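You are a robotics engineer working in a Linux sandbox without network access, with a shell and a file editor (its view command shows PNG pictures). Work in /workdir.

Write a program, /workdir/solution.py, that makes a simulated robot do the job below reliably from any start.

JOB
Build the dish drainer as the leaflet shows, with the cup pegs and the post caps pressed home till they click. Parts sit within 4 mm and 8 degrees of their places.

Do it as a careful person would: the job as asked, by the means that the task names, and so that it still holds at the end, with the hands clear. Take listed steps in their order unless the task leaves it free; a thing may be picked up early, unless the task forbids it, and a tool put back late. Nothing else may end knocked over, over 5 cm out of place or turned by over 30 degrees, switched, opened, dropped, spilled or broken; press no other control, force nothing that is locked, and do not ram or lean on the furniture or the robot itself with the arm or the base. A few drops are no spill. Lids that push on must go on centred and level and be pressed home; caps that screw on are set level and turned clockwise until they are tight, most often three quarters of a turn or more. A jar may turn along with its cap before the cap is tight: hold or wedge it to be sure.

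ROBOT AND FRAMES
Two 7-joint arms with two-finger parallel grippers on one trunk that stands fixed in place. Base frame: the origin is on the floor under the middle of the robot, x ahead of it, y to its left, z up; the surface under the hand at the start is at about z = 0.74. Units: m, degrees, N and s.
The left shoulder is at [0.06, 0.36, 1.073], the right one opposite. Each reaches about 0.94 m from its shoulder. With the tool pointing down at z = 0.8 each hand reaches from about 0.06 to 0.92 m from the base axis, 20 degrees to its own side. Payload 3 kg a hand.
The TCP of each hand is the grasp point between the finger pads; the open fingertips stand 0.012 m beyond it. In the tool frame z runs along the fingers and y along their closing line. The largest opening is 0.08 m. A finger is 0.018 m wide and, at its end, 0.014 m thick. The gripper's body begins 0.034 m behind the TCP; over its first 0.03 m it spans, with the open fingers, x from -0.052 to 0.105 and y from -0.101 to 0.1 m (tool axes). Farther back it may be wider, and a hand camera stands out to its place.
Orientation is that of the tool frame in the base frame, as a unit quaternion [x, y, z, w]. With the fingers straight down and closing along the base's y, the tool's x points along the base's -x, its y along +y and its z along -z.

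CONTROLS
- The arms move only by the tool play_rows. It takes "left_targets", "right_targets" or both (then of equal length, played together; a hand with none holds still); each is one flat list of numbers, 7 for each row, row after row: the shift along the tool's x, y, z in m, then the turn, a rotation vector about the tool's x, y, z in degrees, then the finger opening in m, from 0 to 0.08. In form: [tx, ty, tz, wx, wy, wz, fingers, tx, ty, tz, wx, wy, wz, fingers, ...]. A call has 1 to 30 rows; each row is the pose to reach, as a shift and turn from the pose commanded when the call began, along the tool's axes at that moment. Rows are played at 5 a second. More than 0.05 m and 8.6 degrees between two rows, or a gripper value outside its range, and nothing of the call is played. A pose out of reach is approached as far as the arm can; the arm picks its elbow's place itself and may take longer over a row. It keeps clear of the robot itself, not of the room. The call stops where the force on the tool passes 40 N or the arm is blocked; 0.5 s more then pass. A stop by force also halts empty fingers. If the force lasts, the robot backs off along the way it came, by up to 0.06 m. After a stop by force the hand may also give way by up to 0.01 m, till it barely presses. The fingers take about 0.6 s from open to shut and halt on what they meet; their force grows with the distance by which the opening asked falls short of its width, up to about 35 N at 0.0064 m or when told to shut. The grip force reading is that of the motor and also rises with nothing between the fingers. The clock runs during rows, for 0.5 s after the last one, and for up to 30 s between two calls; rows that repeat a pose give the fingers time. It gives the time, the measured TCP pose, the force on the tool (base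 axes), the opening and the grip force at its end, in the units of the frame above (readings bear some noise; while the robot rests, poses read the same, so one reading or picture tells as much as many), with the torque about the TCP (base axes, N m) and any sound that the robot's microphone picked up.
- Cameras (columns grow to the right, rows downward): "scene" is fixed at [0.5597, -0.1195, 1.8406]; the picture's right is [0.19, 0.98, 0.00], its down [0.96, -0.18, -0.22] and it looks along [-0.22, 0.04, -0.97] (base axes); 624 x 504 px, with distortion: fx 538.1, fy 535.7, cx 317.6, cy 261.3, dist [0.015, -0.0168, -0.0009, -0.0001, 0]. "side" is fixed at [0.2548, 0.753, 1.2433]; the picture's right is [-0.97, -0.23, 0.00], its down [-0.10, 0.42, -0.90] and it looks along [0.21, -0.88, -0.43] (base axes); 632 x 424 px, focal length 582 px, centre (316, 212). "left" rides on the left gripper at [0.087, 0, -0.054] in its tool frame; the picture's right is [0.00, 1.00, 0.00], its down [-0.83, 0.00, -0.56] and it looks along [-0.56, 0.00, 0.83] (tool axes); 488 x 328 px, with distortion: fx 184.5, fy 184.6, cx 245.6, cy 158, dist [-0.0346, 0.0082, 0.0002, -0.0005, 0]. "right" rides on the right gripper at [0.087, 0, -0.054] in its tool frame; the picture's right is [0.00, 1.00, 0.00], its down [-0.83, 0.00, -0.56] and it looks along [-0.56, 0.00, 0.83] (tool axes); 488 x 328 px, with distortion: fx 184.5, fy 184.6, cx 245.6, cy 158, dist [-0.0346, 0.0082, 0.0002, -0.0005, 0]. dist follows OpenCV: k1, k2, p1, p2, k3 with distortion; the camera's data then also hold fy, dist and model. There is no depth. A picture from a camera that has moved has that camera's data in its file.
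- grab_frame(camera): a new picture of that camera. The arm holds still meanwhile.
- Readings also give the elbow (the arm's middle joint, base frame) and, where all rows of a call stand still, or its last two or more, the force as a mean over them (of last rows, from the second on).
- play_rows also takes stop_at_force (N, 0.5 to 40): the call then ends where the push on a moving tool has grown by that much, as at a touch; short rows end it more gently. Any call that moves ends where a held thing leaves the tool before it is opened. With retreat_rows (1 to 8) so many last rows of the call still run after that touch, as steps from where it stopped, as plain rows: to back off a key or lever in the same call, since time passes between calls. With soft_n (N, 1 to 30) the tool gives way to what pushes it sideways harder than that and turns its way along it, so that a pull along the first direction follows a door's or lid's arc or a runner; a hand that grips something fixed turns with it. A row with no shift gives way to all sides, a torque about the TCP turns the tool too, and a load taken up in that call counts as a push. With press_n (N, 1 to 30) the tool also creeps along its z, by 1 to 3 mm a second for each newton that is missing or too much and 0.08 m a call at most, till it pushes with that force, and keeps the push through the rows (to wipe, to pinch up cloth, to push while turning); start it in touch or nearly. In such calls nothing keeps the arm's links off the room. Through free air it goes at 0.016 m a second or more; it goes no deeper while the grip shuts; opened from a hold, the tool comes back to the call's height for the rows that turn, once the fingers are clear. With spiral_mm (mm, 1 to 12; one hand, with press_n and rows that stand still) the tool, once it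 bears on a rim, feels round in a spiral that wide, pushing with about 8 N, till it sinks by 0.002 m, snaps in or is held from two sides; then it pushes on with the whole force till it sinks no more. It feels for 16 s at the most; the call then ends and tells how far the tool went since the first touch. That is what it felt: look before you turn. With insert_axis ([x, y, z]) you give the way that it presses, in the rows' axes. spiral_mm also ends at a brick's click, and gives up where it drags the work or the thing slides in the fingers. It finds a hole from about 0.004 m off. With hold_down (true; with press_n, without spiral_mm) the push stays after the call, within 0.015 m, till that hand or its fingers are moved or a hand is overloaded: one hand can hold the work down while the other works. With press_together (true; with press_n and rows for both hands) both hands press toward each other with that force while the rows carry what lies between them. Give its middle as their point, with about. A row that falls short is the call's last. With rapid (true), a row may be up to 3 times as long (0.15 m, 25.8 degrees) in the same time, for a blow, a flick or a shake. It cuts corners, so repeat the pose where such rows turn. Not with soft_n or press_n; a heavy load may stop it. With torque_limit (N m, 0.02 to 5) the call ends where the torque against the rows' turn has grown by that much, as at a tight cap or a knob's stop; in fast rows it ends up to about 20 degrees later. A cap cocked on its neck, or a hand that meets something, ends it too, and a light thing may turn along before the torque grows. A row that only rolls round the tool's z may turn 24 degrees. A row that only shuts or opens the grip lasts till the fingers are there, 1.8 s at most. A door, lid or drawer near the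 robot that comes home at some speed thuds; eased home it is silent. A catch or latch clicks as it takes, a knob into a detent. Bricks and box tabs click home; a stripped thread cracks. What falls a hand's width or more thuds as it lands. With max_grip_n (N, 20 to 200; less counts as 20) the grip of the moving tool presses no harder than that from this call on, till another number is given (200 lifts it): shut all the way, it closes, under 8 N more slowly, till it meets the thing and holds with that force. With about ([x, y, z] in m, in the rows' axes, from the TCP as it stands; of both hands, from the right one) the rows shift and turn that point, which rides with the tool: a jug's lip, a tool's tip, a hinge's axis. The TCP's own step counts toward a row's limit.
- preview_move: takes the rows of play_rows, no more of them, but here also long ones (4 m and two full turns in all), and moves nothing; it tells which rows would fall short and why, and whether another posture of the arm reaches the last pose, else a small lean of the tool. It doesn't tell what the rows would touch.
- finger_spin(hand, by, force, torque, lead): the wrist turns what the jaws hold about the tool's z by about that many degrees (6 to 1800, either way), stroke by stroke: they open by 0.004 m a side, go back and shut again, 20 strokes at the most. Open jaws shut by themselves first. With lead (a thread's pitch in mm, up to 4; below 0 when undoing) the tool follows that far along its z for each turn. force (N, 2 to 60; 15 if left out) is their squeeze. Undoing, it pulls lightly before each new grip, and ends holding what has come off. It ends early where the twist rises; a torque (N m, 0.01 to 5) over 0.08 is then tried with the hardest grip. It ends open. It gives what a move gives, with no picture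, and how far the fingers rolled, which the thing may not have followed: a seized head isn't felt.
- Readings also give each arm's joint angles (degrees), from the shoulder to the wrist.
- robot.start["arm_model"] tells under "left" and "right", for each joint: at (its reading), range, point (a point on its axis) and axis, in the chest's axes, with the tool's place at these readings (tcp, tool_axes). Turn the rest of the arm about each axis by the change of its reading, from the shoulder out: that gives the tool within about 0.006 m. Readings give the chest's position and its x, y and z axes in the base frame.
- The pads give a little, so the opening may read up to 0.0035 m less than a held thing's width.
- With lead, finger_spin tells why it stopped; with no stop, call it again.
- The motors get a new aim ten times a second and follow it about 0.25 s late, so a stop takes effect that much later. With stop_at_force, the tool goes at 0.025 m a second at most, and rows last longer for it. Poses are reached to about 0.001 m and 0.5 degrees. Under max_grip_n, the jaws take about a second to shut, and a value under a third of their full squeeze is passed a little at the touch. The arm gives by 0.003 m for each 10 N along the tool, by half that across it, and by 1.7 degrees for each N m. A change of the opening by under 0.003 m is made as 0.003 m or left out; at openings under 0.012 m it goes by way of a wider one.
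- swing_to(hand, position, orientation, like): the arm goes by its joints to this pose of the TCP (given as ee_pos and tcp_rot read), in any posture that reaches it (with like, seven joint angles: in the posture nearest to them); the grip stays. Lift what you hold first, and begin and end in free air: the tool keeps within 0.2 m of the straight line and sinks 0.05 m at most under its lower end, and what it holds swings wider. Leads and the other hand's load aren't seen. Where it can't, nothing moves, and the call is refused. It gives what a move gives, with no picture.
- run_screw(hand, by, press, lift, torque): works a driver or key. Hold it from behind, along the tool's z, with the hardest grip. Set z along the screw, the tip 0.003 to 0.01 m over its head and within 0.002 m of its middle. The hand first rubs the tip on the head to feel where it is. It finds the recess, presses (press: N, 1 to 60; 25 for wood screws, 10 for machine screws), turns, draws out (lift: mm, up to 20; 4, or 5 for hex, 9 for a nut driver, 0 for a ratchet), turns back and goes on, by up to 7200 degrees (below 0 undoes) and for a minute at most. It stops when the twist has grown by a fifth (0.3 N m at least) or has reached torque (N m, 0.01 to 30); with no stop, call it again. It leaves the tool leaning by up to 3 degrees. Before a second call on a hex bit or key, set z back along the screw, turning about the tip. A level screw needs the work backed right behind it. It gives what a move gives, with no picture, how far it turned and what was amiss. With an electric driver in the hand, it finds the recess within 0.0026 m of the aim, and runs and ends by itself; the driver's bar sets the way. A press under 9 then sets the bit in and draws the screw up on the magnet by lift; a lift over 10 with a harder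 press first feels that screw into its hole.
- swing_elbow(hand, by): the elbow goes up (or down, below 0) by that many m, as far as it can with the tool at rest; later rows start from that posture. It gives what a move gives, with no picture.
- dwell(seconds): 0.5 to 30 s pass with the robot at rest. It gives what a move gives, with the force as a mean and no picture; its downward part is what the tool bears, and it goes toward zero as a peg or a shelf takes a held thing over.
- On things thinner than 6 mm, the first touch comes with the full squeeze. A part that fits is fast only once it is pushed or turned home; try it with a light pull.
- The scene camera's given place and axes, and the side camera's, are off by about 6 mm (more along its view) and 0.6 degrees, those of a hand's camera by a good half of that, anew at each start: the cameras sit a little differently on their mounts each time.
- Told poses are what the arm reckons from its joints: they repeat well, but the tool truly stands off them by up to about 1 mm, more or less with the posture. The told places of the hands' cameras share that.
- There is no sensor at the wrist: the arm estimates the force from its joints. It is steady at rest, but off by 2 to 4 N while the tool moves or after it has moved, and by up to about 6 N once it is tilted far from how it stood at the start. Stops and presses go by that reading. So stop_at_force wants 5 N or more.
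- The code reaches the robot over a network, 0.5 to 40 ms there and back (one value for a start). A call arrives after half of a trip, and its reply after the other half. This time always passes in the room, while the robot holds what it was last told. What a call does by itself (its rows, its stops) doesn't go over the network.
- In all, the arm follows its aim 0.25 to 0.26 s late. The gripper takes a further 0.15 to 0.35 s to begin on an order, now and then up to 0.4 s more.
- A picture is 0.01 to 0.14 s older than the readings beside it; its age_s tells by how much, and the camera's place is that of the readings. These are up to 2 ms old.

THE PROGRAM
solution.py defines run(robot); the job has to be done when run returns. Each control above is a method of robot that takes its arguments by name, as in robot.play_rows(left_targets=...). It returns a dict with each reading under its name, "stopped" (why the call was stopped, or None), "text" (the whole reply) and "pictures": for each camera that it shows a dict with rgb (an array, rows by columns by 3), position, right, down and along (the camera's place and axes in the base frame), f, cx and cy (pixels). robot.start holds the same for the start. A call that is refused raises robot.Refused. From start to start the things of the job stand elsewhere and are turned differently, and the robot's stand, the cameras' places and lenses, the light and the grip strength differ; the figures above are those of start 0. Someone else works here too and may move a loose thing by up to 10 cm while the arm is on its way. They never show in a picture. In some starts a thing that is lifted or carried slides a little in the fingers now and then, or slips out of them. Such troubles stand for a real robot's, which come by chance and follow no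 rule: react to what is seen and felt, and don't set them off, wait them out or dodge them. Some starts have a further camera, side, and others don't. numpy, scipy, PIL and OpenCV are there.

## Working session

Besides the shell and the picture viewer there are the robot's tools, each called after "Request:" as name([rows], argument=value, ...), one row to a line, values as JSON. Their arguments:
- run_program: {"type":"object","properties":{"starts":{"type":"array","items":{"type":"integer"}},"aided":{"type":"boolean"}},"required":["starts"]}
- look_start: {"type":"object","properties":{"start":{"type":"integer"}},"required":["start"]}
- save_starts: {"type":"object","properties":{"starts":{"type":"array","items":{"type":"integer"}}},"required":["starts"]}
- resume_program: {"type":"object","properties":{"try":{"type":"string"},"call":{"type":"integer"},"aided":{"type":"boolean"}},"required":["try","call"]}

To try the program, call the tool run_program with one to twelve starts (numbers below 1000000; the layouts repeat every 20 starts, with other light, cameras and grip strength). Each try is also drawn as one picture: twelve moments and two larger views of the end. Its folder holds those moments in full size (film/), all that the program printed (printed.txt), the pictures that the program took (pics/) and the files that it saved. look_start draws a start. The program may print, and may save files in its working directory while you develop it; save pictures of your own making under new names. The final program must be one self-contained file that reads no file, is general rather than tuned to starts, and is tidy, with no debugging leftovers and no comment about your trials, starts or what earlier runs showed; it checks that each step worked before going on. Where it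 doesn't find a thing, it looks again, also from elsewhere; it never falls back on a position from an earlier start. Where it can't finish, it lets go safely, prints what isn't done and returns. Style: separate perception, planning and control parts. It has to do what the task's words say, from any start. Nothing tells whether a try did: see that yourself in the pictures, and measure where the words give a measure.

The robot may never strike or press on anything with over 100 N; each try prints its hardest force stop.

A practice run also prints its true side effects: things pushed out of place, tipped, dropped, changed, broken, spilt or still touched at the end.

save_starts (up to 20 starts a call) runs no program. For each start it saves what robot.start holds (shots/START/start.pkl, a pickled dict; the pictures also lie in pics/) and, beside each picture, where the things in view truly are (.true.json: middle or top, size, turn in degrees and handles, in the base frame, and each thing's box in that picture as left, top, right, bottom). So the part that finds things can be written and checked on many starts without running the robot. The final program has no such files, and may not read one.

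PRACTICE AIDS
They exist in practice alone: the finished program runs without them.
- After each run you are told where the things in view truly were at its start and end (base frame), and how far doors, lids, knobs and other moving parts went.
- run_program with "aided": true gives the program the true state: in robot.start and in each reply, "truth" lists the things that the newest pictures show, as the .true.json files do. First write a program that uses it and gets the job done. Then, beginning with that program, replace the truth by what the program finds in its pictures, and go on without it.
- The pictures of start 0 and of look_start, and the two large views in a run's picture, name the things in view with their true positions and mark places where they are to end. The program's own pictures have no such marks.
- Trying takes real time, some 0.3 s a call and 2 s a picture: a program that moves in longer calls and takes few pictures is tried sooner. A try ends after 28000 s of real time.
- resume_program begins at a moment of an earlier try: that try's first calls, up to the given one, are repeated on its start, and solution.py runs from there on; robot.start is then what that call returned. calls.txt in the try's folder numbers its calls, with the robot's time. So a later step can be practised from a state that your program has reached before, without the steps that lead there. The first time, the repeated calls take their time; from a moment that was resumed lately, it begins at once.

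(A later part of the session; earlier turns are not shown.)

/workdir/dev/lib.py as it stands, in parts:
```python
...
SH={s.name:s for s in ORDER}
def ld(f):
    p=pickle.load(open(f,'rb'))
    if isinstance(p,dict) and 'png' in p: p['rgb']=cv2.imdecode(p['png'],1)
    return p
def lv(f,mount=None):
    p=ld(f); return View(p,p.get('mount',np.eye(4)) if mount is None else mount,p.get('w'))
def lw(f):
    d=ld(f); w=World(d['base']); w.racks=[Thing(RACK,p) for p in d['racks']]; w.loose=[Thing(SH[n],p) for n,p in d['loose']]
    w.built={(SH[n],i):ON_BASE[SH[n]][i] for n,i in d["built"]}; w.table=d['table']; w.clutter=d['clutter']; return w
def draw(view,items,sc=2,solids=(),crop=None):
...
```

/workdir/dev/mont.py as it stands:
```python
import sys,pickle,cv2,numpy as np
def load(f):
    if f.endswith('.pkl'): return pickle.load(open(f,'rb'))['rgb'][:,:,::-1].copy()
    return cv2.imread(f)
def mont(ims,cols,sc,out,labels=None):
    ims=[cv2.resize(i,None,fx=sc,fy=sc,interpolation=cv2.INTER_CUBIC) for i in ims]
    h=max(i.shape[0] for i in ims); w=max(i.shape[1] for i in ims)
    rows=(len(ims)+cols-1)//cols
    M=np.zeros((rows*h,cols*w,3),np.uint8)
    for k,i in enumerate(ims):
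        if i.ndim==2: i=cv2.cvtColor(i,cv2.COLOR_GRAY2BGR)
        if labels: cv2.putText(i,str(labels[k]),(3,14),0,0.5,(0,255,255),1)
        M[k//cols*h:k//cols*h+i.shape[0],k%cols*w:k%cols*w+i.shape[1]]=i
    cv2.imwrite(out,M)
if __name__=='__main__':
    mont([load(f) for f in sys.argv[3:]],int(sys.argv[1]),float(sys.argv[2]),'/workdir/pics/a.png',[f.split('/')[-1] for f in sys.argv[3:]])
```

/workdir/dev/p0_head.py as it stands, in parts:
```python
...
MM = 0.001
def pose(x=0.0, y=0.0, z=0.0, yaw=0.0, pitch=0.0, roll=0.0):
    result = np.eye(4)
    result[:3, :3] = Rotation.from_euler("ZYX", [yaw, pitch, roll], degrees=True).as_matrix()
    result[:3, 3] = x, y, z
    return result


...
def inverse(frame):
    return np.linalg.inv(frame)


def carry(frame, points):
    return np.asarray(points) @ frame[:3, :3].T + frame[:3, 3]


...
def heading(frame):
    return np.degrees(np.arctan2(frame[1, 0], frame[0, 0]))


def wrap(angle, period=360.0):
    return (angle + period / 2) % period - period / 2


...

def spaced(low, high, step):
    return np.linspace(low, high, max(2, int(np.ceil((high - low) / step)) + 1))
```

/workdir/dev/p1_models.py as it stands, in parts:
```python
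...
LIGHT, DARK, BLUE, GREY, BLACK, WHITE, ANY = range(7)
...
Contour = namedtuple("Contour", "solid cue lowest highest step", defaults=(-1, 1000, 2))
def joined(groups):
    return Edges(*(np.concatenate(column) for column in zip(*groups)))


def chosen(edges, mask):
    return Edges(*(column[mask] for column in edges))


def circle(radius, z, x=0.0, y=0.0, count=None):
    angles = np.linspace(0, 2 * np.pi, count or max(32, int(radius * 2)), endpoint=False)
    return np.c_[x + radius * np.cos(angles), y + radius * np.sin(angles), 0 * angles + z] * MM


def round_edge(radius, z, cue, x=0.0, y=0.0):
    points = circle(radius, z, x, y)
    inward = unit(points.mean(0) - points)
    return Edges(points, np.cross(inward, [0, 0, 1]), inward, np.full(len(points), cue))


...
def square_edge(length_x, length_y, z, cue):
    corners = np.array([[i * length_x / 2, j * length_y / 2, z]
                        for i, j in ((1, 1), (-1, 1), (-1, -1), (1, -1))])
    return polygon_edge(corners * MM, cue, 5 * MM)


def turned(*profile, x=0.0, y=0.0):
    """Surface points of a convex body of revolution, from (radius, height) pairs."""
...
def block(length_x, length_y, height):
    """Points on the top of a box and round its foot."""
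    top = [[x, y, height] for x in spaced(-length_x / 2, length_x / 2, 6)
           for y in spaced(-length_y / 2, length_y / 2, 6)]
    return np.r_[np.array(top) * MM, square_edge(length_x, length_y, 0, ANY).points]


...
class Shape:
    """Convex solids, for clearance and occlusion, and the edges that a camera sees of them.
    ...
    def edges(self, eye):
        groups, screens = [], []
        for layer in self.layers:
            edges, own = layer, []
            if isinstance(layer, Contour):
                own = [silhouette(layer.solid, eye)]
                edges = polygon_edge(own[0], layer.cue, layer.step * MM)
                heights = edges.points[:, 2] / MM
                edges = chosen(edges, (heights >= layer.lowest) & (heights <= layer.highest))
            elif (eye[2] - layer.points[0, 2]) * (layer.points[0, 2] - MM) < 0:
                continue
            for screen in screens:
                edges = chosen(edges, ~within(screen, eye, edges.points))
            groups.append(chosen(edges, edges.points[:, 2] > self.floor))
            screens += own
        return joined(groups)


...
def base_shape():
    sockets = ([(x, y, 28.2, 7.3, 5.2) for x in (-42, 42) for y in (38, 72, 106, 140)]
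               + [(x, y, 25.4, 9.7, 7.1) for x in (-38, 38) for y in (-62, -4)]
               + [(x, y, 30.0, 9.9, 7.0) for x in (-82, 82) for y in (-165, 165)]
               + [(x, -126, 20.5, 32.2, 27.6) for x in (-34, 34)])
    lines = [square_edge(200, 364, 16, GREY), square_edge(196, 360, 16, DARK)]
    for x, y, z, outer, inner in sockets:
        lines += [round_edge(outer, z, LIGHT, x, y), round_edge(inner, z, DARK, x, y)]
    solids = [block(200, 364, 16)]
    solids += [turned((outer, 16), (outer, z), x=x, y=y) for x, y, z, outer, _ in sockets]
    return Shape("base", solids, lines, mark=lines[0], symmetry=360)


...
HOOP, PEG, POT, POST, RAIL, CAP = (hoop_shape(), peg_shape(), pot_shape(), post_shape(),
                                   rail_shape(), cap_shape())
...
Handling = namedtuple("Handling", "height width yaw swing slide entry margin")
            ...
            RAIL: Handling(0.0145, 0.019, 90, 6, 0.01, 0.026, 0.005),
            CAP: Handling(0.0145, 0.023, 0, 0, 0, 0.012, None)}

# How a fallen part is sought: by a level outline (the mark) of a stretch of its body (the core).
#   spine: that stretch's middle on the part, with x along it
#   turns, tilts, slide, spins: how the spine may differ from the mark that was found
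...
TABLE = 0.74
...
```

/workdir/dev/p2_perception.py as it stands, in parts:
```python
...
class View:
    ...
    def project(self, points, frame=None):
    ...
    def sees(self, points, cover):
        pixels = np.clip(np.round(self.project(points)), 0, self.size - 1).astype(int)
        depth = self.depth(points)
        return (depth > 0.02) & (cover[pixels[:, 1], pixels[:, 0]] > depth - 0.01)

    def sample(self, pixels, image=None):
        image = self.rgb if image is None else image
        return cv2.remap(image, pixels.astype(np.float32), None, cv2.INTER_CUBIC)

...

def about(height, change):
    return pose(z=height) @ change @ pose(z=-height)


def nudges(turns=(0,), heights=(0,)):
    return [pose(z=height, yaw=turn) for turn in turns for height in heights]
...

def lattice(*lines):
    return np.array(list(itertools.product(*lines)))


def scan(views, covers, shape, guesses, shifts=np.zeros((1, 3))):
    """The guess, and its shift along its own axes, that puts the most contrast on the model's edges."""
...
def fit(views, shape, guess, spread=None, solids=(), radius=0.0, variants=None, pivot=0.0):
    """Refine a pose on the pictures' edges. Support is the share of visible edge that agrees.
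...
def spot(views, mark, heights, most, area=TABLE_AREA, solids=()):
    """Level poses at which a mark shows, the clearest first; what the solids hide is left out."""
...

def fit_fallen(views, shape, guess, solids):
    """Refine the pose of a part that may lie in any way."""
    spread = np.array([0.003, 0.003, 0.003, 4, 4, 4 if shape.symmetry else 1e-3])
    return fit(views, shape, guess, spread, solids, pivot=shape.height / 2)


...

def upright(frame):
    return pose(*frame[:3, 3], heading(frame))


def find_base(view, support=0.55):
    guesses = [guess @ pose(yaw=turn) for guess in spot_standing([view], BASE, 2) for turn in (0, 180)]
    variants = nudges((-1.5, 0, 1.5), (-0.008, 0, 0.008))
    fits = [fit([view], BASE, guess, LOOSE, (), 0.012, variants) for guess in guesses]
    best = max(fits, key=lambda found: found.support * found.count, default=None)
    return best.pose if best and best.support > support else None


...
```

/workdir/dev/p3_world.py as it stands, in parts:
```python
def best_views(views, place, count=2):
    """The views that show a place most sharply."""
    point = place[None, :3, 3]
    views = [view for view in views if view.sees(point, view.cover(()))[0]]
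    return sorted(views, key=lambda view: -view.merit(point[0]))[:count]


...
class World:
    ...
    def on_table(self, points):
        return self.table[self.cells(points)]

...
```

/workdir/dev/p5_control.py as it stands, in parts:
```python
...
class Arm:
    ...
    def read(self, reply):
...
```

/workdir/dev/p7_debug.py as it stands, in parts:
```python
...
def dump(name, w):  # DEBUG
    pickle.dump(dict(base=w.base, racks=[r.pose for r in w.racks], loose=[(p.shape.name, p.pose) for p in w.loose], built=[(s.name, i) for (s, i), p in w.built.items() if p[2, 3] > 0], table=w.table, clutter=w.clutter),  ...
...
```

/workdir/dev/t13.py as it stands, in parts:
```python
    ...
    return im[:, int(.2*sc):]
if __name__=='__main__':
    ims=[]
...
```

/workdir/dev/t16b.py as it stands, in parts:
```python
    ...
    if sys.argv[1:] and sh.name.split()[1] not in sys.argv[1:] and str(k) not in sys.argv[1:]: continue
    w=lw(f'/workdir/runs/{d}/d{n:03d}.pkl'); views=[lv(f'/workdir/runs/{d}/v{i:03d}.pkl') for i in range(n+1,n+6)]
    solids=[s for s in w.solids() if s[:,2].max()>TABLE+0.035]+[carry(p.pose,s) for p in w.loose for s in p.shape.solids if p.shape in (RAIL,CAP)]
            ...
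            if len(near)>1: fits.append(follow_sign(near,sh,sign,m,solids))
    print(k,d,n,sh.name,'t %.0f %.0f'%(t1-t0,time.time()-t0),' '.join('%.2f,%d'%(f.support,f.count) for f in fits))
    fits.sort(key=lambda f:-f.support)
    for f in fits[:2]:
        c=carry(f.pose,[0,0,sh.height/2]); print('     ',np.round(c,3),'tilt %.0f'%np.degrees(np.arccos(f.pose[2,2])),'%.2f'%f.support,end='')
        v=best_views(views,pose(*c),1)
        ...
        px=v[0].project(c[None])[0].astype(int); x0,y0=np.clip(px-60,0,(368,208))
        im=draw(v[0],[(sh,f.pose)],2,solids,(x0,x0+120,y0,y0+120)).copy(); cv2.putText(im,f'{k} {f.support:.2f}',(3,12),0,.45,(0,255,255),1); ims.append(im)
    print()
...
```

```bash
cd /workdir; head -12 runs/016_start0/printed.txt; python3 - <<'EOF'
import pickle,numpy as np
s=pickle.load(open('/workdir/shots/0/start.pkl','rb'))
for side in ('left','right'):
    m=s['arm_model'][side]
    print(side, m)
EOF
```

```text
giver left 0
left [ 0.3 -0.3 -0.7 -0.2  0.1  0.2] None [44.2, -10.0, -6.5, 155.5, 124.0, 50.8, -151.9] [0.0849, 0.3489, 1.398] []
left [ 0.2  0.3  0.7 -0.  -0.1 -0.4] None [39.4, 10.9, -10.8, 157.2, 132.2, 103.7, -168.6] [0.1782, 0.2839, 1.368] []
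left [ 0.4 -0.4 -0.5 -0.1 -0.1  0.3] None [41.6, -3.7, -9.4, 158.3, 129.4, 72.9, -161.4] [0.114, 0.3299, 1.3941] []
right [-0.5 -0.4 -0.   0.  -0.2  0. ] None [10.0, -11.4, 37.1, 133.6, 8.1, 55.8, 41.9] [0.0529, -0.3111, 1.3959] []
right [ 0.5  0.4  0.4 -0.1 -0.1 -0.3] None [17.4, -10.6, 30.1, 133.7, 6.5, 55.6, -2.0] [0.0591, -0.317, 1.3968] []
right [-0.6  0.5  0.1  0.1 -0.3 -0.2] None [2.8, -12.5, 44.1, 133.3, 10.0, 56.2, 85.4] [0.0468, -0.303, 1.3942] []
left [-0.2  0.2  0.3 -0.1 -0.   0.1] None [36.3, -9.5, -13.6, 164.9, 120.1, 75.4, -160.8] [0.0931, 0.36, 1.3981] []
left [-0.   0.1  0.4  0.5  0.2  0.4] None [18.8, -15.6, 25.2, 145.5, 9.0, 49.4, -43.1] [0.0359, 0.3311, 1.397] []
giver right 0
right [ 0.2 -0.4 -0.   0.3 -0.2 -0.2] None [62.6, -10.7, -25.1, 154.8, 123.7, 48.4, -153.7] [0.0982, -0.363, 1.397] []
right [-0.5  0.8  0.1  0.   0.2  0.4] None [57.8, 11.6, -28.6, 157.6, 134.4, 105.8, -166.3] [0.1653, -0.267, 1.3679] []
left {'at': [3.88, 3.33, 3.14, 118.29, -0.22, 58.38, 7.1], 'range': [[-164.0, 164.0], [-99.0, 99.0], [-164.0, 164.0], [6.0, 174.0], [-164.0, 164.0], [-33.0, 179.0], [-209.0, 119.0]], 'point': [[0.06, 0.36, 0.0], [0.06, 0.36, 0.0], [0.0783, 0.3588, 0.3155], [0.1601, 0.3487, 0.3107], [0.5275, 0.3031, 0.1797], [0.5275, 0.3031, 0.1797], [0.6148, 0.2921, 0.0727]], 'axis': [[0.0, 0.0, -1.0], [0.0677, 0.9977, 0.0], [-0.058, 0.0039, -0.9983], [0.1221, 0.9925, -0.0032], [-0.845, 0.1056, 0.5242], [0.1241, 0.9923, 0.0001], [-0.0002, -0.0001, 1.0]], 'slides': [False, False, False, False, False, False, False], 'tcp': [0.6149, 0.2922, -0.0273], 'tool_axes': [[-1.0, 0.0006, -0.0002], [0.0006, 1.0, 0.0001], [0.0002, 0.0001, -1.0]]}
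right {'at': [13.06, 4.17, 5.47, 125.02, -0.51, 50.84, 18.86], 'range': [[-164.0, 164.0], [-99.0, 99.0], [-164.0, 164.0], [6.0, 174.0], [-164.0, 164.0], [-33.0, 179.0], [-209.0, 119.0]], 'point': [[0.06, -0.36, 0.0], [0.06, -0.36, 0.0], [0.0824, -0.3548, 0.3152], [0.1604, -0.3286, 0.3092], [0.4917, -0.2164, 0.1306], [0.4917, -0.2164, 0.1306], [0.575, -0.188, 0.0236]], 'axis': [[0.0, 0.0, 1.0], [-0.226, 0.9741, 0.0], [0.0708, 0.0164, 0.9974], [-0.3176, 0.9482, 0.0069], [0.7337, 0.2504, -0.6317], [-0.3229, 0.9464, 0.0], [-0.0003, -0.0001, -1.0]], 'slides': [False, False, False, False, False, False, False], 'tcp': [0.5749, -0.188, -0.0764], 'tool_axes': [[-1.0, 0.0004, 0.0003], [0.0004, 1.0, -0.0001], [-0.0003, -0.0001, -1.0]]}
```

View /workdir/runs/016_start0/film.png

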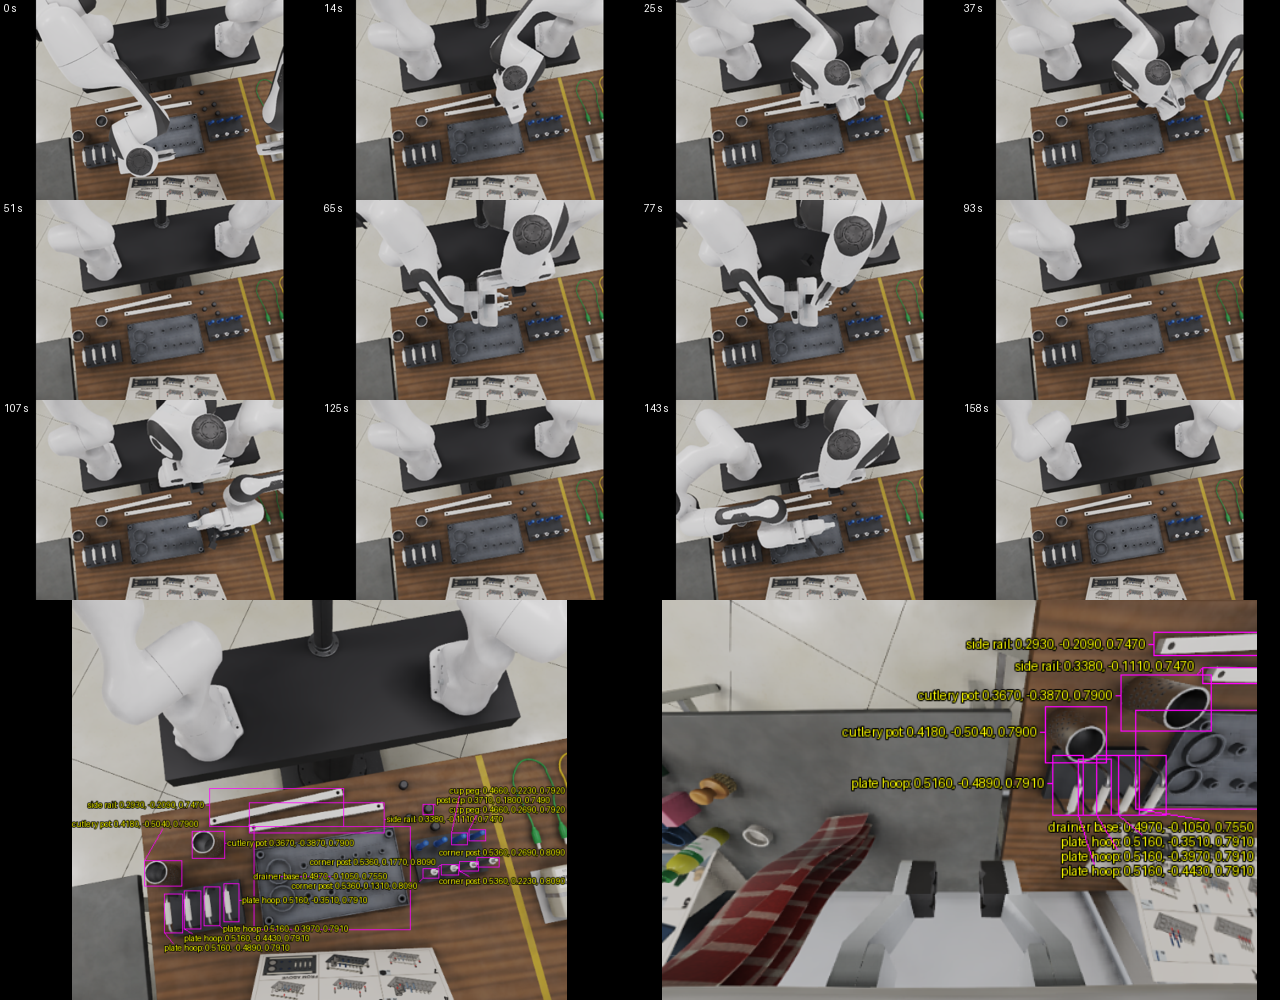

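```bash
cd /workdir; cat > dev/t17.py <<'EOF'
from lib import *
sets=[]
for d in ('013_start1','013_start14','015_start15','015_start16'):
    for l in open(f'/workdir/runs/{d}/log.txt'):
        t=l.split()
        if t[1]=='DATA': sets.append((d,SH[t[2]+' '+t[3]],int(t[4]),float(t[5]),float(t[6])))
ims=[]
for k,c in ((4,None),(14,None),(19,None)):
    d,sh,n,x,y=sets[k]
    for i in range(n+1,n+6):
        p=ld(f'/workdir/runs/{d}/v{i:03d}.pkl'); v=lv(f'/workdir/runs/{d}/v{i:03d}.pkl')
        T=[t for t in p['truth'] if 'pot' in str(t)]
        if i==n+1: print(T)
        T=[t for t in T if abs(t['middle'][2]-.8)>.006 and abs(t['middle'][2]-.79)>.003] or T
        if not T: ims.append(np.zeros((300,300,3),np.uint8)); continue
        c=np.array(T[0]['middle']); px=v.project(c[None])[0].astype(int); x0,y0=np.clip(px-50,0,(388,228))
        ims.append(draw(v,[],3,(),(x0,x0+100,y0,y0+100)))
cv2.imwrite('/workdir/pics/a.png',np.vstack([np.hstack(ims[i:i+5]) for i in range(0,len(ims),5)]))
EOF
python3 dev/t17.py
```

```text
[{'name': 'cutlery pot', 'centre': [0.473, -0.332, 0.786], 'size': [0.054, 0.054, 0.1], 'yaw': -33.0, 'tilt': 101, 'foot_top_z': [0.739, 0.832]}, {'name': 'cutlery pot', 'centre': [0.52, -0.384, 0.8], 'size': [0.054, 0.054, 0.1], 'yaw': 12.0, 'tilt': 0, 'foot_top_z': [0.75, 0.85]}]Traceback (most recent call last):
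  File "/workdir/dev/t17.py", line 14, in <module>
    T=[t for t in T if abs(t['middle'][2]-.8)>.006 and abs(t['middle'][2]-.79)>.003] or T
                           ~^^^^^^^^^^
KeyError: 'middle'
```

View /workdir/pics/a.png

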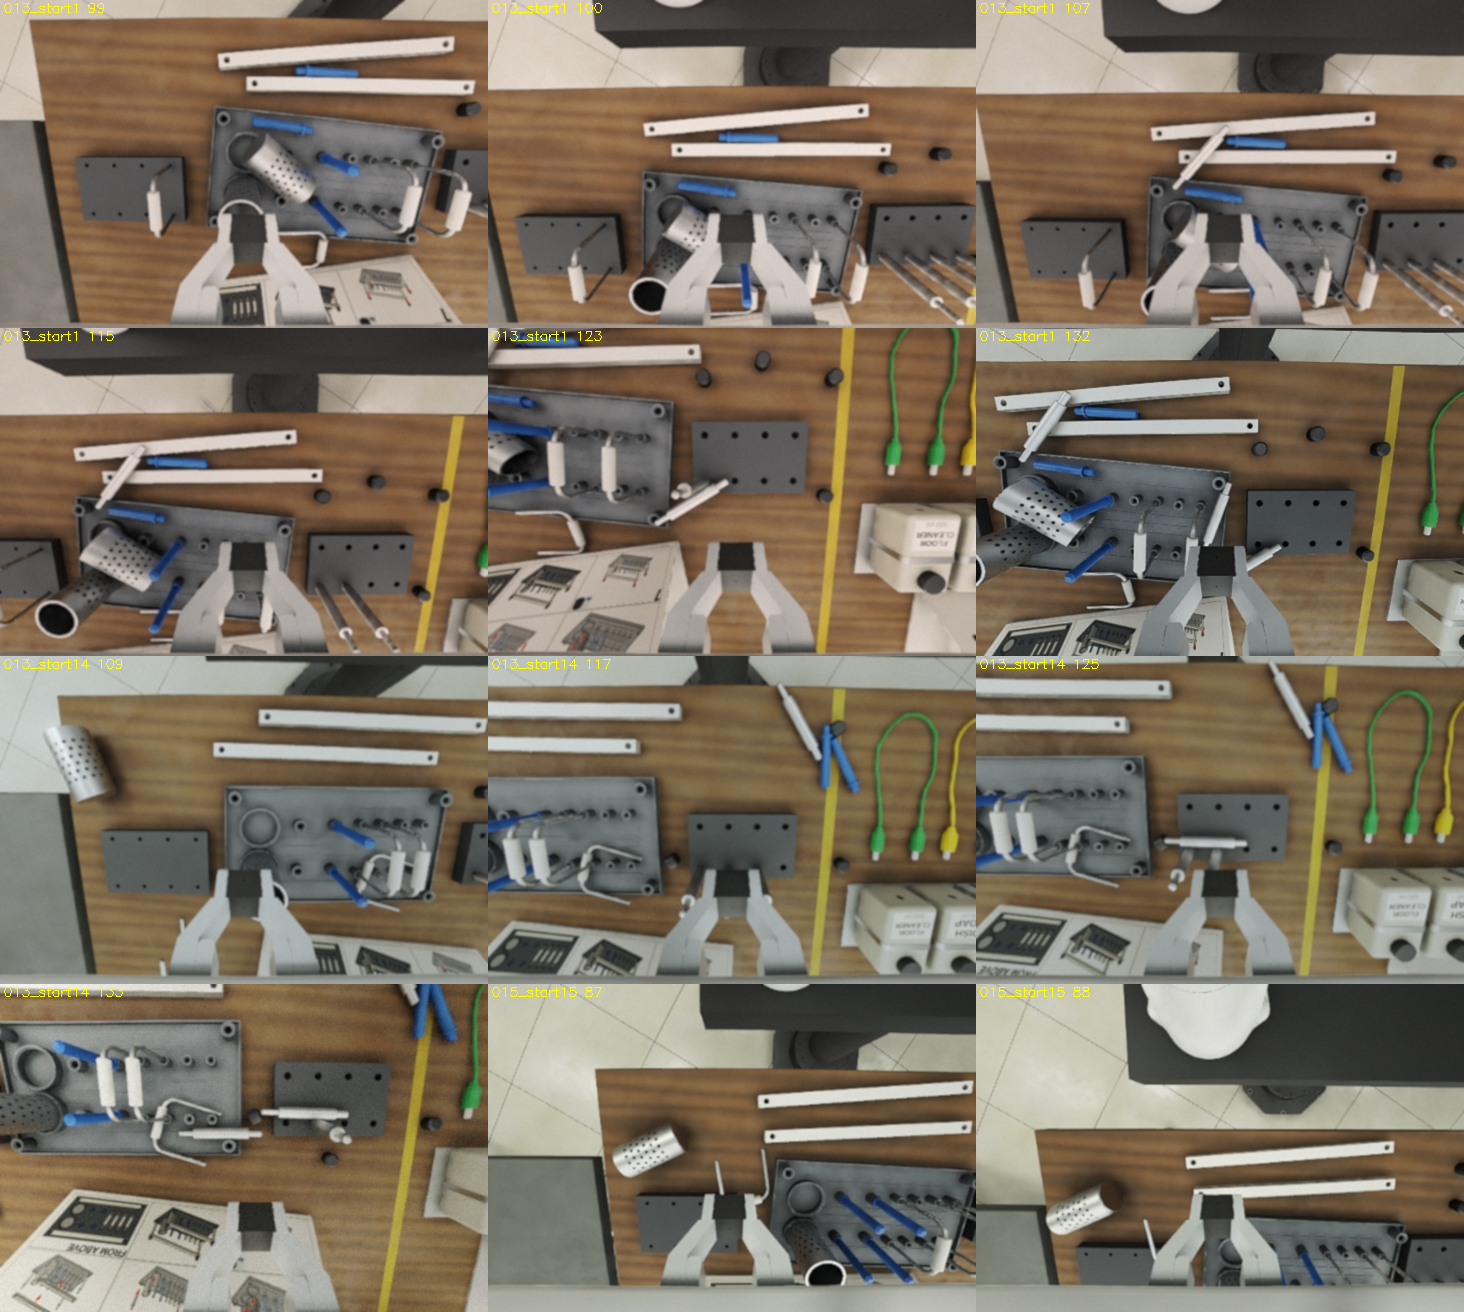

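```bash
cd /workdir; sed -i "s/T=\[t for t in T if abs.*/T=[t for t in T if t['tilt']>20]/; s/'middle'/'centre'/" dev/t17.py; python3 dev/t17.py
```

```text
[{'name': 'cutlery pot', 'centre': [0.473, -0.332, 0.786], 'size': [0.054, 0.054, 0.1], 'yaw': -33.0, 'tilt': 101, 'foot_top_z': [0.739, 0.832]}, {'name': 'cutlery pot', 'centre': [0.52, -0.384, 0.8], 'size': [0.054, 0.054, 0.1], 'yaw': 12.0, 'tilt': 0, 'foot_top_z': [0.75, 0.85]}]
[{'name': 'cutlery pot', 'centre': [0.521, -0.397, 0.8], 'size': [0.054, 0.054, 0.1], 'yaw': -80.0, 'tilt': 0, 'foot_top_z': [0.75, 0.85]}, {'name': 'cutlery pot', 'centre': [0.359, -0.666, 0.767], 'size': [0.054, 0.054, 0.1], 'yaw': -70.0, 'tilt': 90, 'foot_top_z': [0.734, 0.8]}]
[{'name': 'cutlery pot', 'centre': [0.533, -0.318, 0.8], 'size': [0.054, 0.054, 0.1], 'yaw': -45.0, 'tilt': 0, 'foot_top_z': [0.75, 0.85]}, {'name': 'cutlery pot', 'centre': [0.376, -0.568, 0.767], 'size': [0.054, 0.054, 0.1], 'yaw': -155.0, 'tilt': 90, 'foot_top_z': [0.737, 0.797]}]
```

View /workdir/pics/a.png

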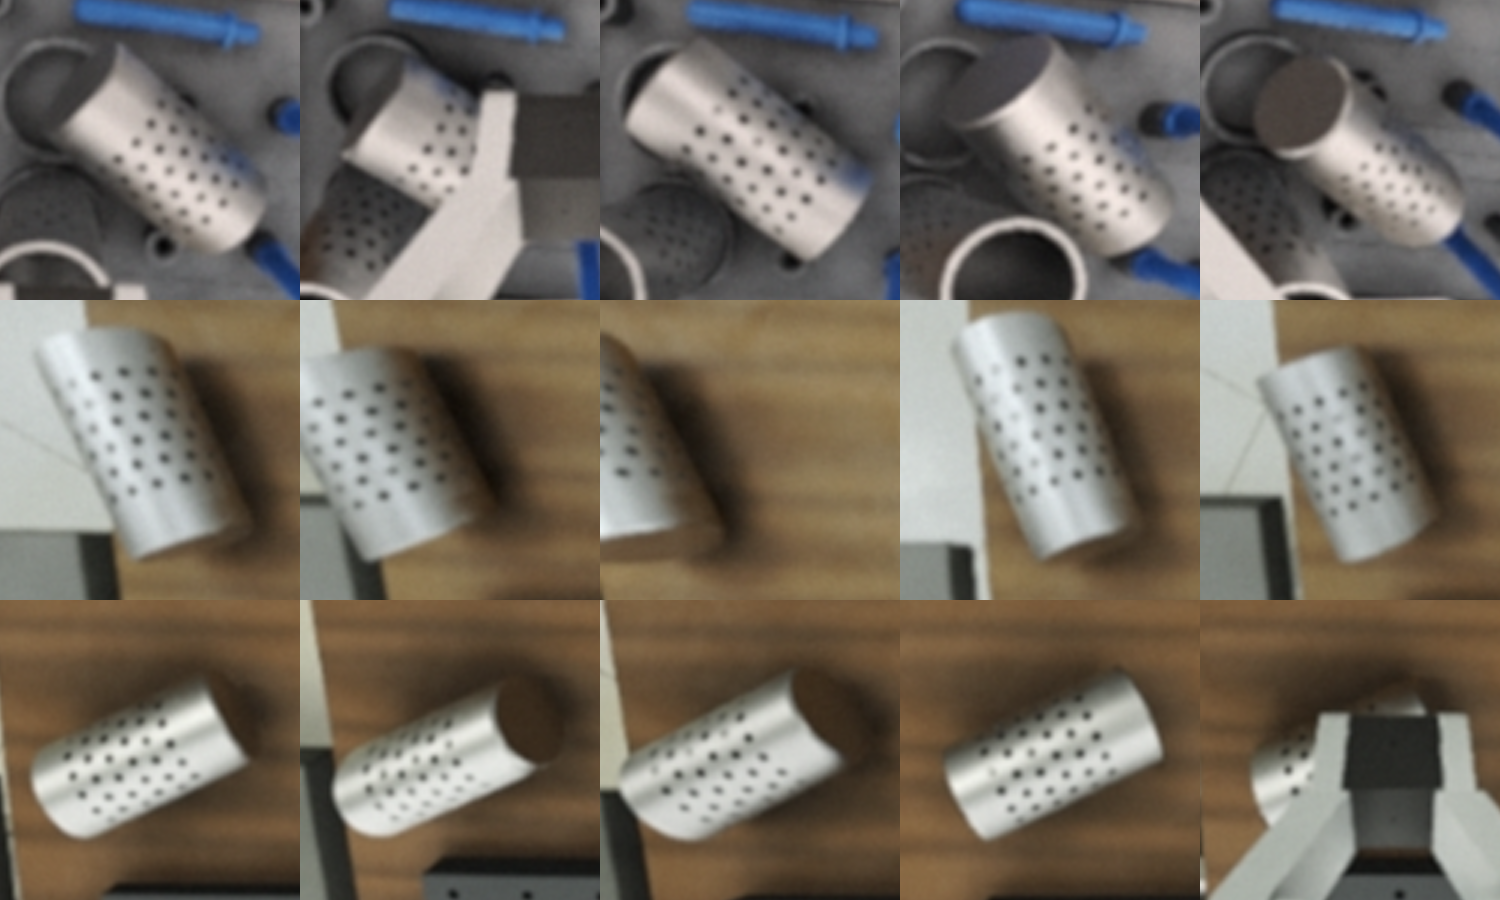

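```bash
cd /workdir; mkdir -p dev/old3; cp dev/p?_*.py dev/old3/; python3 - <<'EOF'
import re
def sub(f,a,b,n=1):
    s=open(f).read(); assert s.count(a)>=1,(f,a); open(f,'w').write(s.replace(a,b) if n==0 else s.replace(a,b,n))
f='dev/p0_head.py'
sub(f,'''def wrap(angle''','''def tilt(frame):
    return np.degrees(np.arccos(np.clip(frame[2, 2], -1, 1)))


def upright(frame):
    return pose(*frame[:3, 3], heading(frame))


def about(height, change):
    return pose(z=height) @ change @ pose(z=-height)


def wrap(angle''')
sub(f,'''def spaced(low, high, step):
    return np.linspace(low, high, max(2, int(np.ceil((high - low) / step)) + 1))
''','''def spaced(low, high, step):
    return np.linspace(low, high, max(2, int(np.ceil((high - low) / step)) + 1))


def lattice(*lines):
    return np.array(list(itertools.product(*lines)))
''')
f='dev/p2_perception.py'
sub(f,'''def about(height, change):
    return pose(z=height) @ change @ pose(z=-height)


''','')
sub(f,'''def lattice(*lines):
    return np.array(list(itertools.product(*lines)))


''','')
sub(f,'''def upright(frame):
    return pose(*frame[:3, 3], heading(frame))


''','')
f='dev/p1_models.py'
sub(f,'''            elif (eye[2] - layer.points[0, 2]) * (layer.points[0, 2] - MM) < 0:''','''            elif not np.ptp(layer.points[:, 2]) and (eye[2] - layer.points[0, 2]) * (layer.points[0, 2] - MM) < 0:''')
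sub(f,'''    solids = [block(200, 364, 16)]
    solids += [turned((outer, 16), (outer, z), x=x, y=y) for x, y, z, outer, _ in sockets]''','''    solids = [np.r_[block(196, 360, 10), lines[0].points, lines[1].points]]
    solids += [turned((outer, 10), (outer, z), x=x, y=y) for x, y, z, outer, _ in sockets]''')
s=open(f).read()
i=s.index('# How a fallen part is sought'); j=s.index('ORDER = ')
s=s[:i]+'''

def shining(shape, *layers):
    """A metal part as it looks when it lies, with its -x side up, and mirrors the light from above."""
    return Shape(shape.name, shape.solids, layers, symmetry=shape.symmetry)


def pot_ends():
    arcs = []
    for z, way in ((0, 1), (100, -1)):
        ring = round_edge(27, z, WHITE)
        arcs.append(chosen(ring._replace(inward=0 * ring.inward + (0, 0, way)), ring.points[:, 0] < -0.012))
    return joined(arcs)


SLEEVE = shining(HOOP, Contour(HOOP.solids[0], WHITE, step=1.5))
LYING_HOOP = shining(HOOP, *SLEEVE.layers, *(Contour(leg, WHITE, -1, 66, 3) for leg in HOOP.solids[1:3]))
LYING_POST = shining(POST, Contour(POST.solids[0], WHITE, step=3), Contour(POST.solids[1], WHITE, 106, step=1),
                     Contour(POST.solids[2], WHITE, -1, 17, 1))
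LYING_POT = shining(POT, pot_ends(), Contour(turned((25.5, 0), (25.5, 100)), WHITE, 4, 96, 5))

# How a fallen part is sought: by a level outline (the mark) of a stretch of its body (the core).
#   spine: that stretch's middle on the part, with x along it
#   turns, tilts, slide, spins: how the spine may differ from the mark that was found
Sign = namedtuple("Sign", "model mark core spine turns tilts slide spins", defaults=([0], [0], 0.002, [0]))
EITHER_WAY, SLANTS = (-4, 0, 4, 176, 180, 184), spaced(-56, 56, 7)
SIGNS = {
    HOOP: [Sign(LYING_HOOP, square_edge(48, 13, 0, WHITE), SLEEVE, pose(z=0.0875), (-5, 0, 5), SLANTS, 0.012,
                range(0, 360, 4))],
    PEG: [Sign(PEG, square_edge(70, 13, 0, BLUE), PEG, pose(z=0.056, pitch=-90), EITHER_WAY, SLANTS, 0.02)],
    POST: [Sign(LYING_POST, square_edge(84, 15, 0, WHITE), LYING_POST, pose(z=0.062, pitch=-90), EITHER_WAY,
                SLANTS, 0.03)],
    POT: [Sign(LYING_POT, square_edge(100, 46, 0, WHITE), LYING_POT, pose(z=0.05, pitch=-90), (-8, -4, 0, 4, 8),
               SLANTS, 0.015),
          Sign(POT, round_edge(27, 0, WHITE), POT, pose(z=0.1)),
          Sign(POT, round_edge(27, 0, WHITE), POT, pose(roll=180))],
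    RAIL: [Sign(RAIL, square_edge(354, 17, 0, WHITE), RAIL, pose(z=0.007, yaw=90), (-1.5, 0, 1.5), SLANTS / 3, 0.03,
                range(-75, 91, 15))],
    CAP: [Sign(CAP, round_edge(12, 0, BLACK), CAP, pose(z=0.009, pitch=-90), range(0, 360, 24), spaced(-90, 90, 30))]}
'''+s[j:]
s=s.replace('''CAP: Handling(0.0145, 0.023, 0, 0, 0, 0.012, None)}


''','''CAP: Handling(0.0145, 0.023, 0, 0, 0, 0.012, None)}


''')
open(f,'w').write(s)
f='dev/p2_perception.py'
s=open(f).read()
i=s.index('def fit_fallen'); j=s.index('def find_base')
s=s[:i]+'''def fit_fallen(views, model, guess, solids):
    """Refine the pose of a part that may lie in any way."""
    spread = np.array([0.003, 0.003, 0.003, 4, 4, 4 if model.symmetry else 1e-3])
    return fit(views, model, guess, spread, solids, pivot=model.height / 2)


def holes_near_foot(views, covers, place):
    """Whether a lying pot has been taken the wrong way round: its band of holes is nearer to the rim."""
    lead = 0
    for view, cover in zip(views, covers):
        for x, y, _ in circle(27, 0, count=72)[26:47]:
            lines = carry(place, [[(x, y, z) for z in spaced(low, low + 0.016, MM)] for low in (0.008, 0.076)])
            if view.sees(lines.reshape(-1, 3), cover).all():
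                foot, rim = np.log(view.sample(view.project(lines)).mean(-1) + 10).std(1)
                lead += np.tanh(20 * (foot - rim))
    return lead > 0


def follow_sign(views, sign, mark, solids):
    """Fit a fallen part, starting from the pose at which its mark showed."""
    covers, spine = [view.cover(solids) for view in views], mark
    fine = np.array([-2.5, 0, 2.5]) * np.ptp(sign.tilts) / 112
    for model, turns, tilts, spins, slide in ((sign.core, sign.turns, sign.tilts, [0], sign.slide),
                                              (sign.core, fine / 2, fine, [0], 0.003),
                                              (sign.model, [0], [0], sign.spins, 0.001)):
        guesses = [spine @ pose(0, 0, 0, *angles) @ inverse(sign.spine) for angles in lattice(turns, tilts, spins)]
        shifts = lattice(spaced(-slide, slide, 0.002), (-0.0012, 0, 0.0012), (-0.0025, 0, 0.0025))
        spine = scan(views, covers, model, guesses, shifts @ sign.spine[:3, :3].T) @ sign.spine
    found = fit_fallen(views, sign.model, spine @ inverse(sign.spine), solids)
    if sign.model is LYING_POT and holes_near_foot(views, covers, found.pose):
        return found._replace(pose=found.pose @ about(POT.height / 2, pose(roll=180)))
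    return found


'''+s[j:]
open(f,'w').write(s)
EOF
cat > dev/t16.py <<'EOF'
from lib import *
import lib, os
HEIGHTS=np.r_[spaced(0.005,0.04,0.004),spaced(0.047,0.14,0.008)]
sets=[]
for d in ('013_start1','013_start14','015_start15','015_start16'):
    for l in open(f'/workdir/runs/{d}/log.txt'):
        t=l.split()
        if t[1]=='DATA': sets.append((d,SH[t[2]+' '+t[3]],int(t[4]),float(t[5]),float(t[6])))
ims=[]
if __name__=='__main__':
  for k,(d,sh,n,x,y) in enumerate(sets):
    if sys.argv[1:] and sh.name.split()[1] not in sys.argv[1:] and str(k) not in sys.argv[1:]: continue
    w=lw(f'/workdir/runs/{d}/d{n:03d}.pkl'); views=[lv(f'/workdir/runs/{d}/v{i:03d}.pkl') for i in range(n+1,n+6)]
    old=[lv(f'/workdir/runs/{d}/v{i:03d}.pkl',ld(f'/workdir/runs/{d}/v{8 if i<9 else 15:03d}.pkl')['mount']) for i in range(2,16)]
    truth=[t for i in range(n+1,n+6) for t in ld(f'/workdir/runs/{d}/v{i:03d}.pkl')['truth'] if t['name']==sh.name]
    solids=[s for s in w.solids() if s[:,2].max()>TABLE+0.035]+[carry(p.pose,s) for p in w.loose for s in p.shape.solids if p.shape in (CAP,) or p.shape is sh]
    t0=time.time(); fits=[]
    for sign in SIGNS[sh]:
        ct=cKDTree(w.clutter[:,:2]); marks=[m for m in spot(views,sign.mark,HEIGHTS,80,(x-.25,x+.25,y-.28,y+.28),solids) if ct.query(m[:2,3])[0]>0.01 and w.on_table(m[None,:3,3])[0]][:8]; t1=time.time()
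        for m in marks:
            near=best_views(views,m,4)
            if len(near)>1: f=follow_sign(near,sign,m,solids); fits.append((f,sign.model,fit(best_views(old,m,4),sign.model,f.pose,np.array([.001]*3+[1]*3)).support))
    print(k,d,n,sh.name,'t %.0f %.0f'%(t1-t0,time.time()-t0),' '.join('%.2f/%.2f'%(f.support,o) for f,_,o in fits))
    fits.sort(key=lambda f:-f[0].support+.5*f[2]); pickle.dump([f.pose for f,_,_ in fits],open(f'/workdir/dev/f{k}.pkl','wb'))
    for f,model,o in fits[:2]:
        c=carry(f.pose,[0,0,sh.height/2]); t=min(truth,key=lambda t:np.linalg.norm(c-t['centre']),default=None)
        print('     ',np.round(c,3),'tilt %.0f'%tilt(f.pose),'%.2f/%.2f,%d'%(f.support,o,f.count),t and (np.round((c-t['centre'])*1e3).astype(int).tolist(),t['tilt']),end='')
        v=best_views(views,pose(*c),1)
        if not v: continue
        px=v[0].project(c[None])[0].astype(int); x0,y0=np.clip(px-60,0,(368,208))
        im=draw(v[0],[(model,f.pose)],2,solids,(x0,x0+120,y0,y0+120)).copy(); cv2.putText(im,f'{k} {f.support:.2f}',(3,12),0,.45,(0,255,255),1)
        cv2.circle(im,tuple(((v[0].project(f.pose[None,:3,3])[0]-(x0,y0))*2).astype(int).tolist()),3,(255,0,255),-1); ims.append(im)
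    print()
  while len(ims)%6: ims.append(ims[0]*0)
  cv2.imwrite('/workdir/pics/%s.png'%os.environ.get('O','a'),np.vstack([np.hstack(ims[i:i+6]) for i in range(0,len(ims),6)]))
EOF
export OMP_NUM_THREADS=1; (O=b python3 dev/t16.py hoop pot > dev/o1.txt 2>&1 &) ; python3 dev/t16.py post; sleep 20; cat dev/o1.txt
```

```text
5 013_start1 106 corner post t 22 39 0.42/0.09 0.40/0.11 0.42/0.08 0.69/0.14 0.23/0.09 0.36/0.20 0.25/0.03 0.35/0.22
      [ 0.35  -0.343  0.762] tilt 91 0.69/0.14,608 ([0, 1, 0], 90)      [ 0.412 -0.303  0.758] tilt 87 0.42/0.09,614 ([62, 41, -4], 90)
6 013_start1 114 corner post t 29 56 0.43/0.10 0.44/0.15 0.70/0.14 0.41/0.16 0.41/0.16 0.41/0.20 0.70/0.12 0.35/0.26
      [ 0.351 -0.344  0.762] tilt 91 0.70/0.12,676 ([2, 0, 0], 90)      [ 0.351 -0.344  0.762] tilt 91 0.70/0.14,676 ([2, 0, 0], 90)
7 013_start1 122 corner post t 29 30 0.38/0.07
      [ 0.36  -0.098  0.826] tilt 119 0.38/0.07,253 ([-175, -74, 17], 6)
8 013_start1 131 corner post t 21 34 0.67/0.20 0.62/0.19 0.41/0.05 0.67/0.20 0.63/0.21 0.31/0.11 0.26/0.09 0.31/0.05
      [ 0.493 -0.089  0.76 ] tilt 95 0.67/0.20,499 ([1, 1, 0], 93)      [ 0.493 -0.089  0.76 ] tilt 95 0.67/0.20,499 ([1, 1, 0], 93)
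15 013_start14 116 corner post t 29 50 0.59/0.02 0.34/0.05 0.43/0.05 0.36/0.08 0.31/0.07 0.33/0.09 0.34/0.05
      [0.304 0.137 0.748] tilt 91 0.59/0.02,661 ([1, 0, 0], 90)      [0.353 0.209 0.739] tilt 78 0.43/0.05,524 ([50, 72, -9], 90)
16 013_start14 124 corner post t 31 40 0.42/0.07 0.51/0.07 0.33/0.06 0.63/0.01 0.42/0.07
      [0.304 0.137 0.748] tilt 91 0.63/0.01,604 ([1, 0, 0], 90)      [ 0.337 -0.163  0.853] tilt 84 0.51/0.07,286 ([-199, -144, 44], 0)
17 013_start14 132 corner post t 21 28 0.42/0.14 0.44/0.21 0.77/0.14
      [ 0.553 -0.123  0.763] tilt 96 0.77/0.14,677 ([1, -1, 2], 95)      [ 0.362 -0.19   0.839] tilt 66 0.42/0.14,277 ([-190, -68, 78], 95)
0 013_start1 35 plate hoop t 15 21 0.32/0.12 0.67/0.14 0.32/0.06 0.32/0.09
      [ 0.516 -0.522  0.806] tilt 49 0.67/0.14,502 ([0, -25, 15], 6)      [ 0.342 -0.345  0.896] tilt 139 0.32/0.06,257 ([-174, 152, 105], 6)
1 013_start1 51 plate hoop t 12 16 0.28/0.14 0.34/0.03 0.82/0.10 0.38/0.07 0.41/0.16 0.41/0.17
      [ 0.627 -0.282  0.753] tilt 90 0.82/0.10,335 ([0, 3, 0], 90)      [ 0.348 -0.238  0.834] tilt 10 0.38/0.07,292 ([-157, -56, 37], 4)
4 013_start1 98 cutlery pot t 32 33 0.31/0.10 0.38/0.16 0.41/0.19 0.31/0.08 0.23/0.09 0.26/0.07 0.28/0.04 0.35/0.11 0.32/0.18 0.15/0.06 0.35/0.14 0.14/0.18 0.17/0.07 0.25/0.14 0.57/0.16 0.54/0.27 0.31/0.07 0.58/0.25 0.28/0.22 0.33/0.04 0.28/0.17
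      [ 0.489 -0.309  0.752] tilt 179 0.57/0.16,253 ([16, 23, -34], 101)      [ 0.473 -0.327  0.737] tilt 178 0.58/0.25,278 ([0, 5, -49], 101)
9 013_start14 31 plate hoop t 12 17 0.38/0.04 0.44/0.12 0.87/0.12 0.41/0.10
      [ 0.55  -0.178  0.757] tilt 88 0.87/0.12,734 ([1, -1, 0], 88)      [ 0.307 -0.299  0.838] tilt 21 0.44/0.12,280 ([-242, -122, 81], 88)
10 013_start14 39 plate hoop t 13 22 0.32/0.11 0.42/0.11 0.43/0.13 0.28/0.06 0.30/0.06 0.59/0.04
      [ 0.354 -0.223  0.884] tilt 175 0.59/0.04,182 ([-195, -46, 127], 88)      [ 0.314 -0.342  0.838] tilt 31 0.43/0.13,259 ([-235, -165, 81], 88)
11 013_start14 48 plate hoop t 15 18 0.32/0.05 0.35/0.10
      [ 0.337 -0.328  0.843] tilt 57 0.35/0.10,278 ([-151, -129, 46], 0)      [ 0.305 -0.08   0.831] tilt 23 0.32/0.05,266 ([-183, 119, 34], 0)
14 013_start14 108 cutlery pot t 47 48 0.46/0.04 0.36/0.11 0.28/0.16 0.17/0.13 0.37/0.13 0.34/0.08 0.23/0.08 0.19/0.07 0.25/0.15 0.28/0.16 0.30/0.21 0.22/0.18 0.19/0.21 0.23/0.11 0.22/0.22 0.49/0.31 0.37/0.32 0.54/0.27 0.36/0.17 0.24/0.28 0.32/0.21 0.28/0.27
      [ 0.353 -0.666  0.776] tilt 76 0.46/0.04,267 ([-6, 0, 9], 90)      [ 0.331 -0.666  0.737] tilt 178 0.54/0.27,255 ([-28, 0, -30], 90)
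18 015_start15 34 plate hoop t 11 11 0.39/0.06
      [ 0.362 -0.339  0.838] tilt 44 0.39/0.06,259 ([-76, 72, 56], 114)
19 015_start15 86 cutlery pot t 47 49 0.49/0.18 0.31/0.28 0.20/0.05 0.29/0.35 0.28/0.17 0.18/0.07 0.29/0.31 0.14/0.05 0.32/0.24 0.27/0.30 0.33/0.25 0.38/0.29 0.42/0.36 0.19/0.15 0.23/0.00 0.18/0.00 0.55/0.37 0.46/0.49 0.41/0.41 0.55/0.56 0.59/0.58 0.31/0.25 0.31/0.00 0.31/0.00
      [ 0.378 -0.572  0.777] tilt 77 0.49/0.18,296 ([2, -4, 10], 90)      [ 0.391 -0.592  0.738] tilt 177 0.55/0.37,279 ([15, -24, -29], 90)
```

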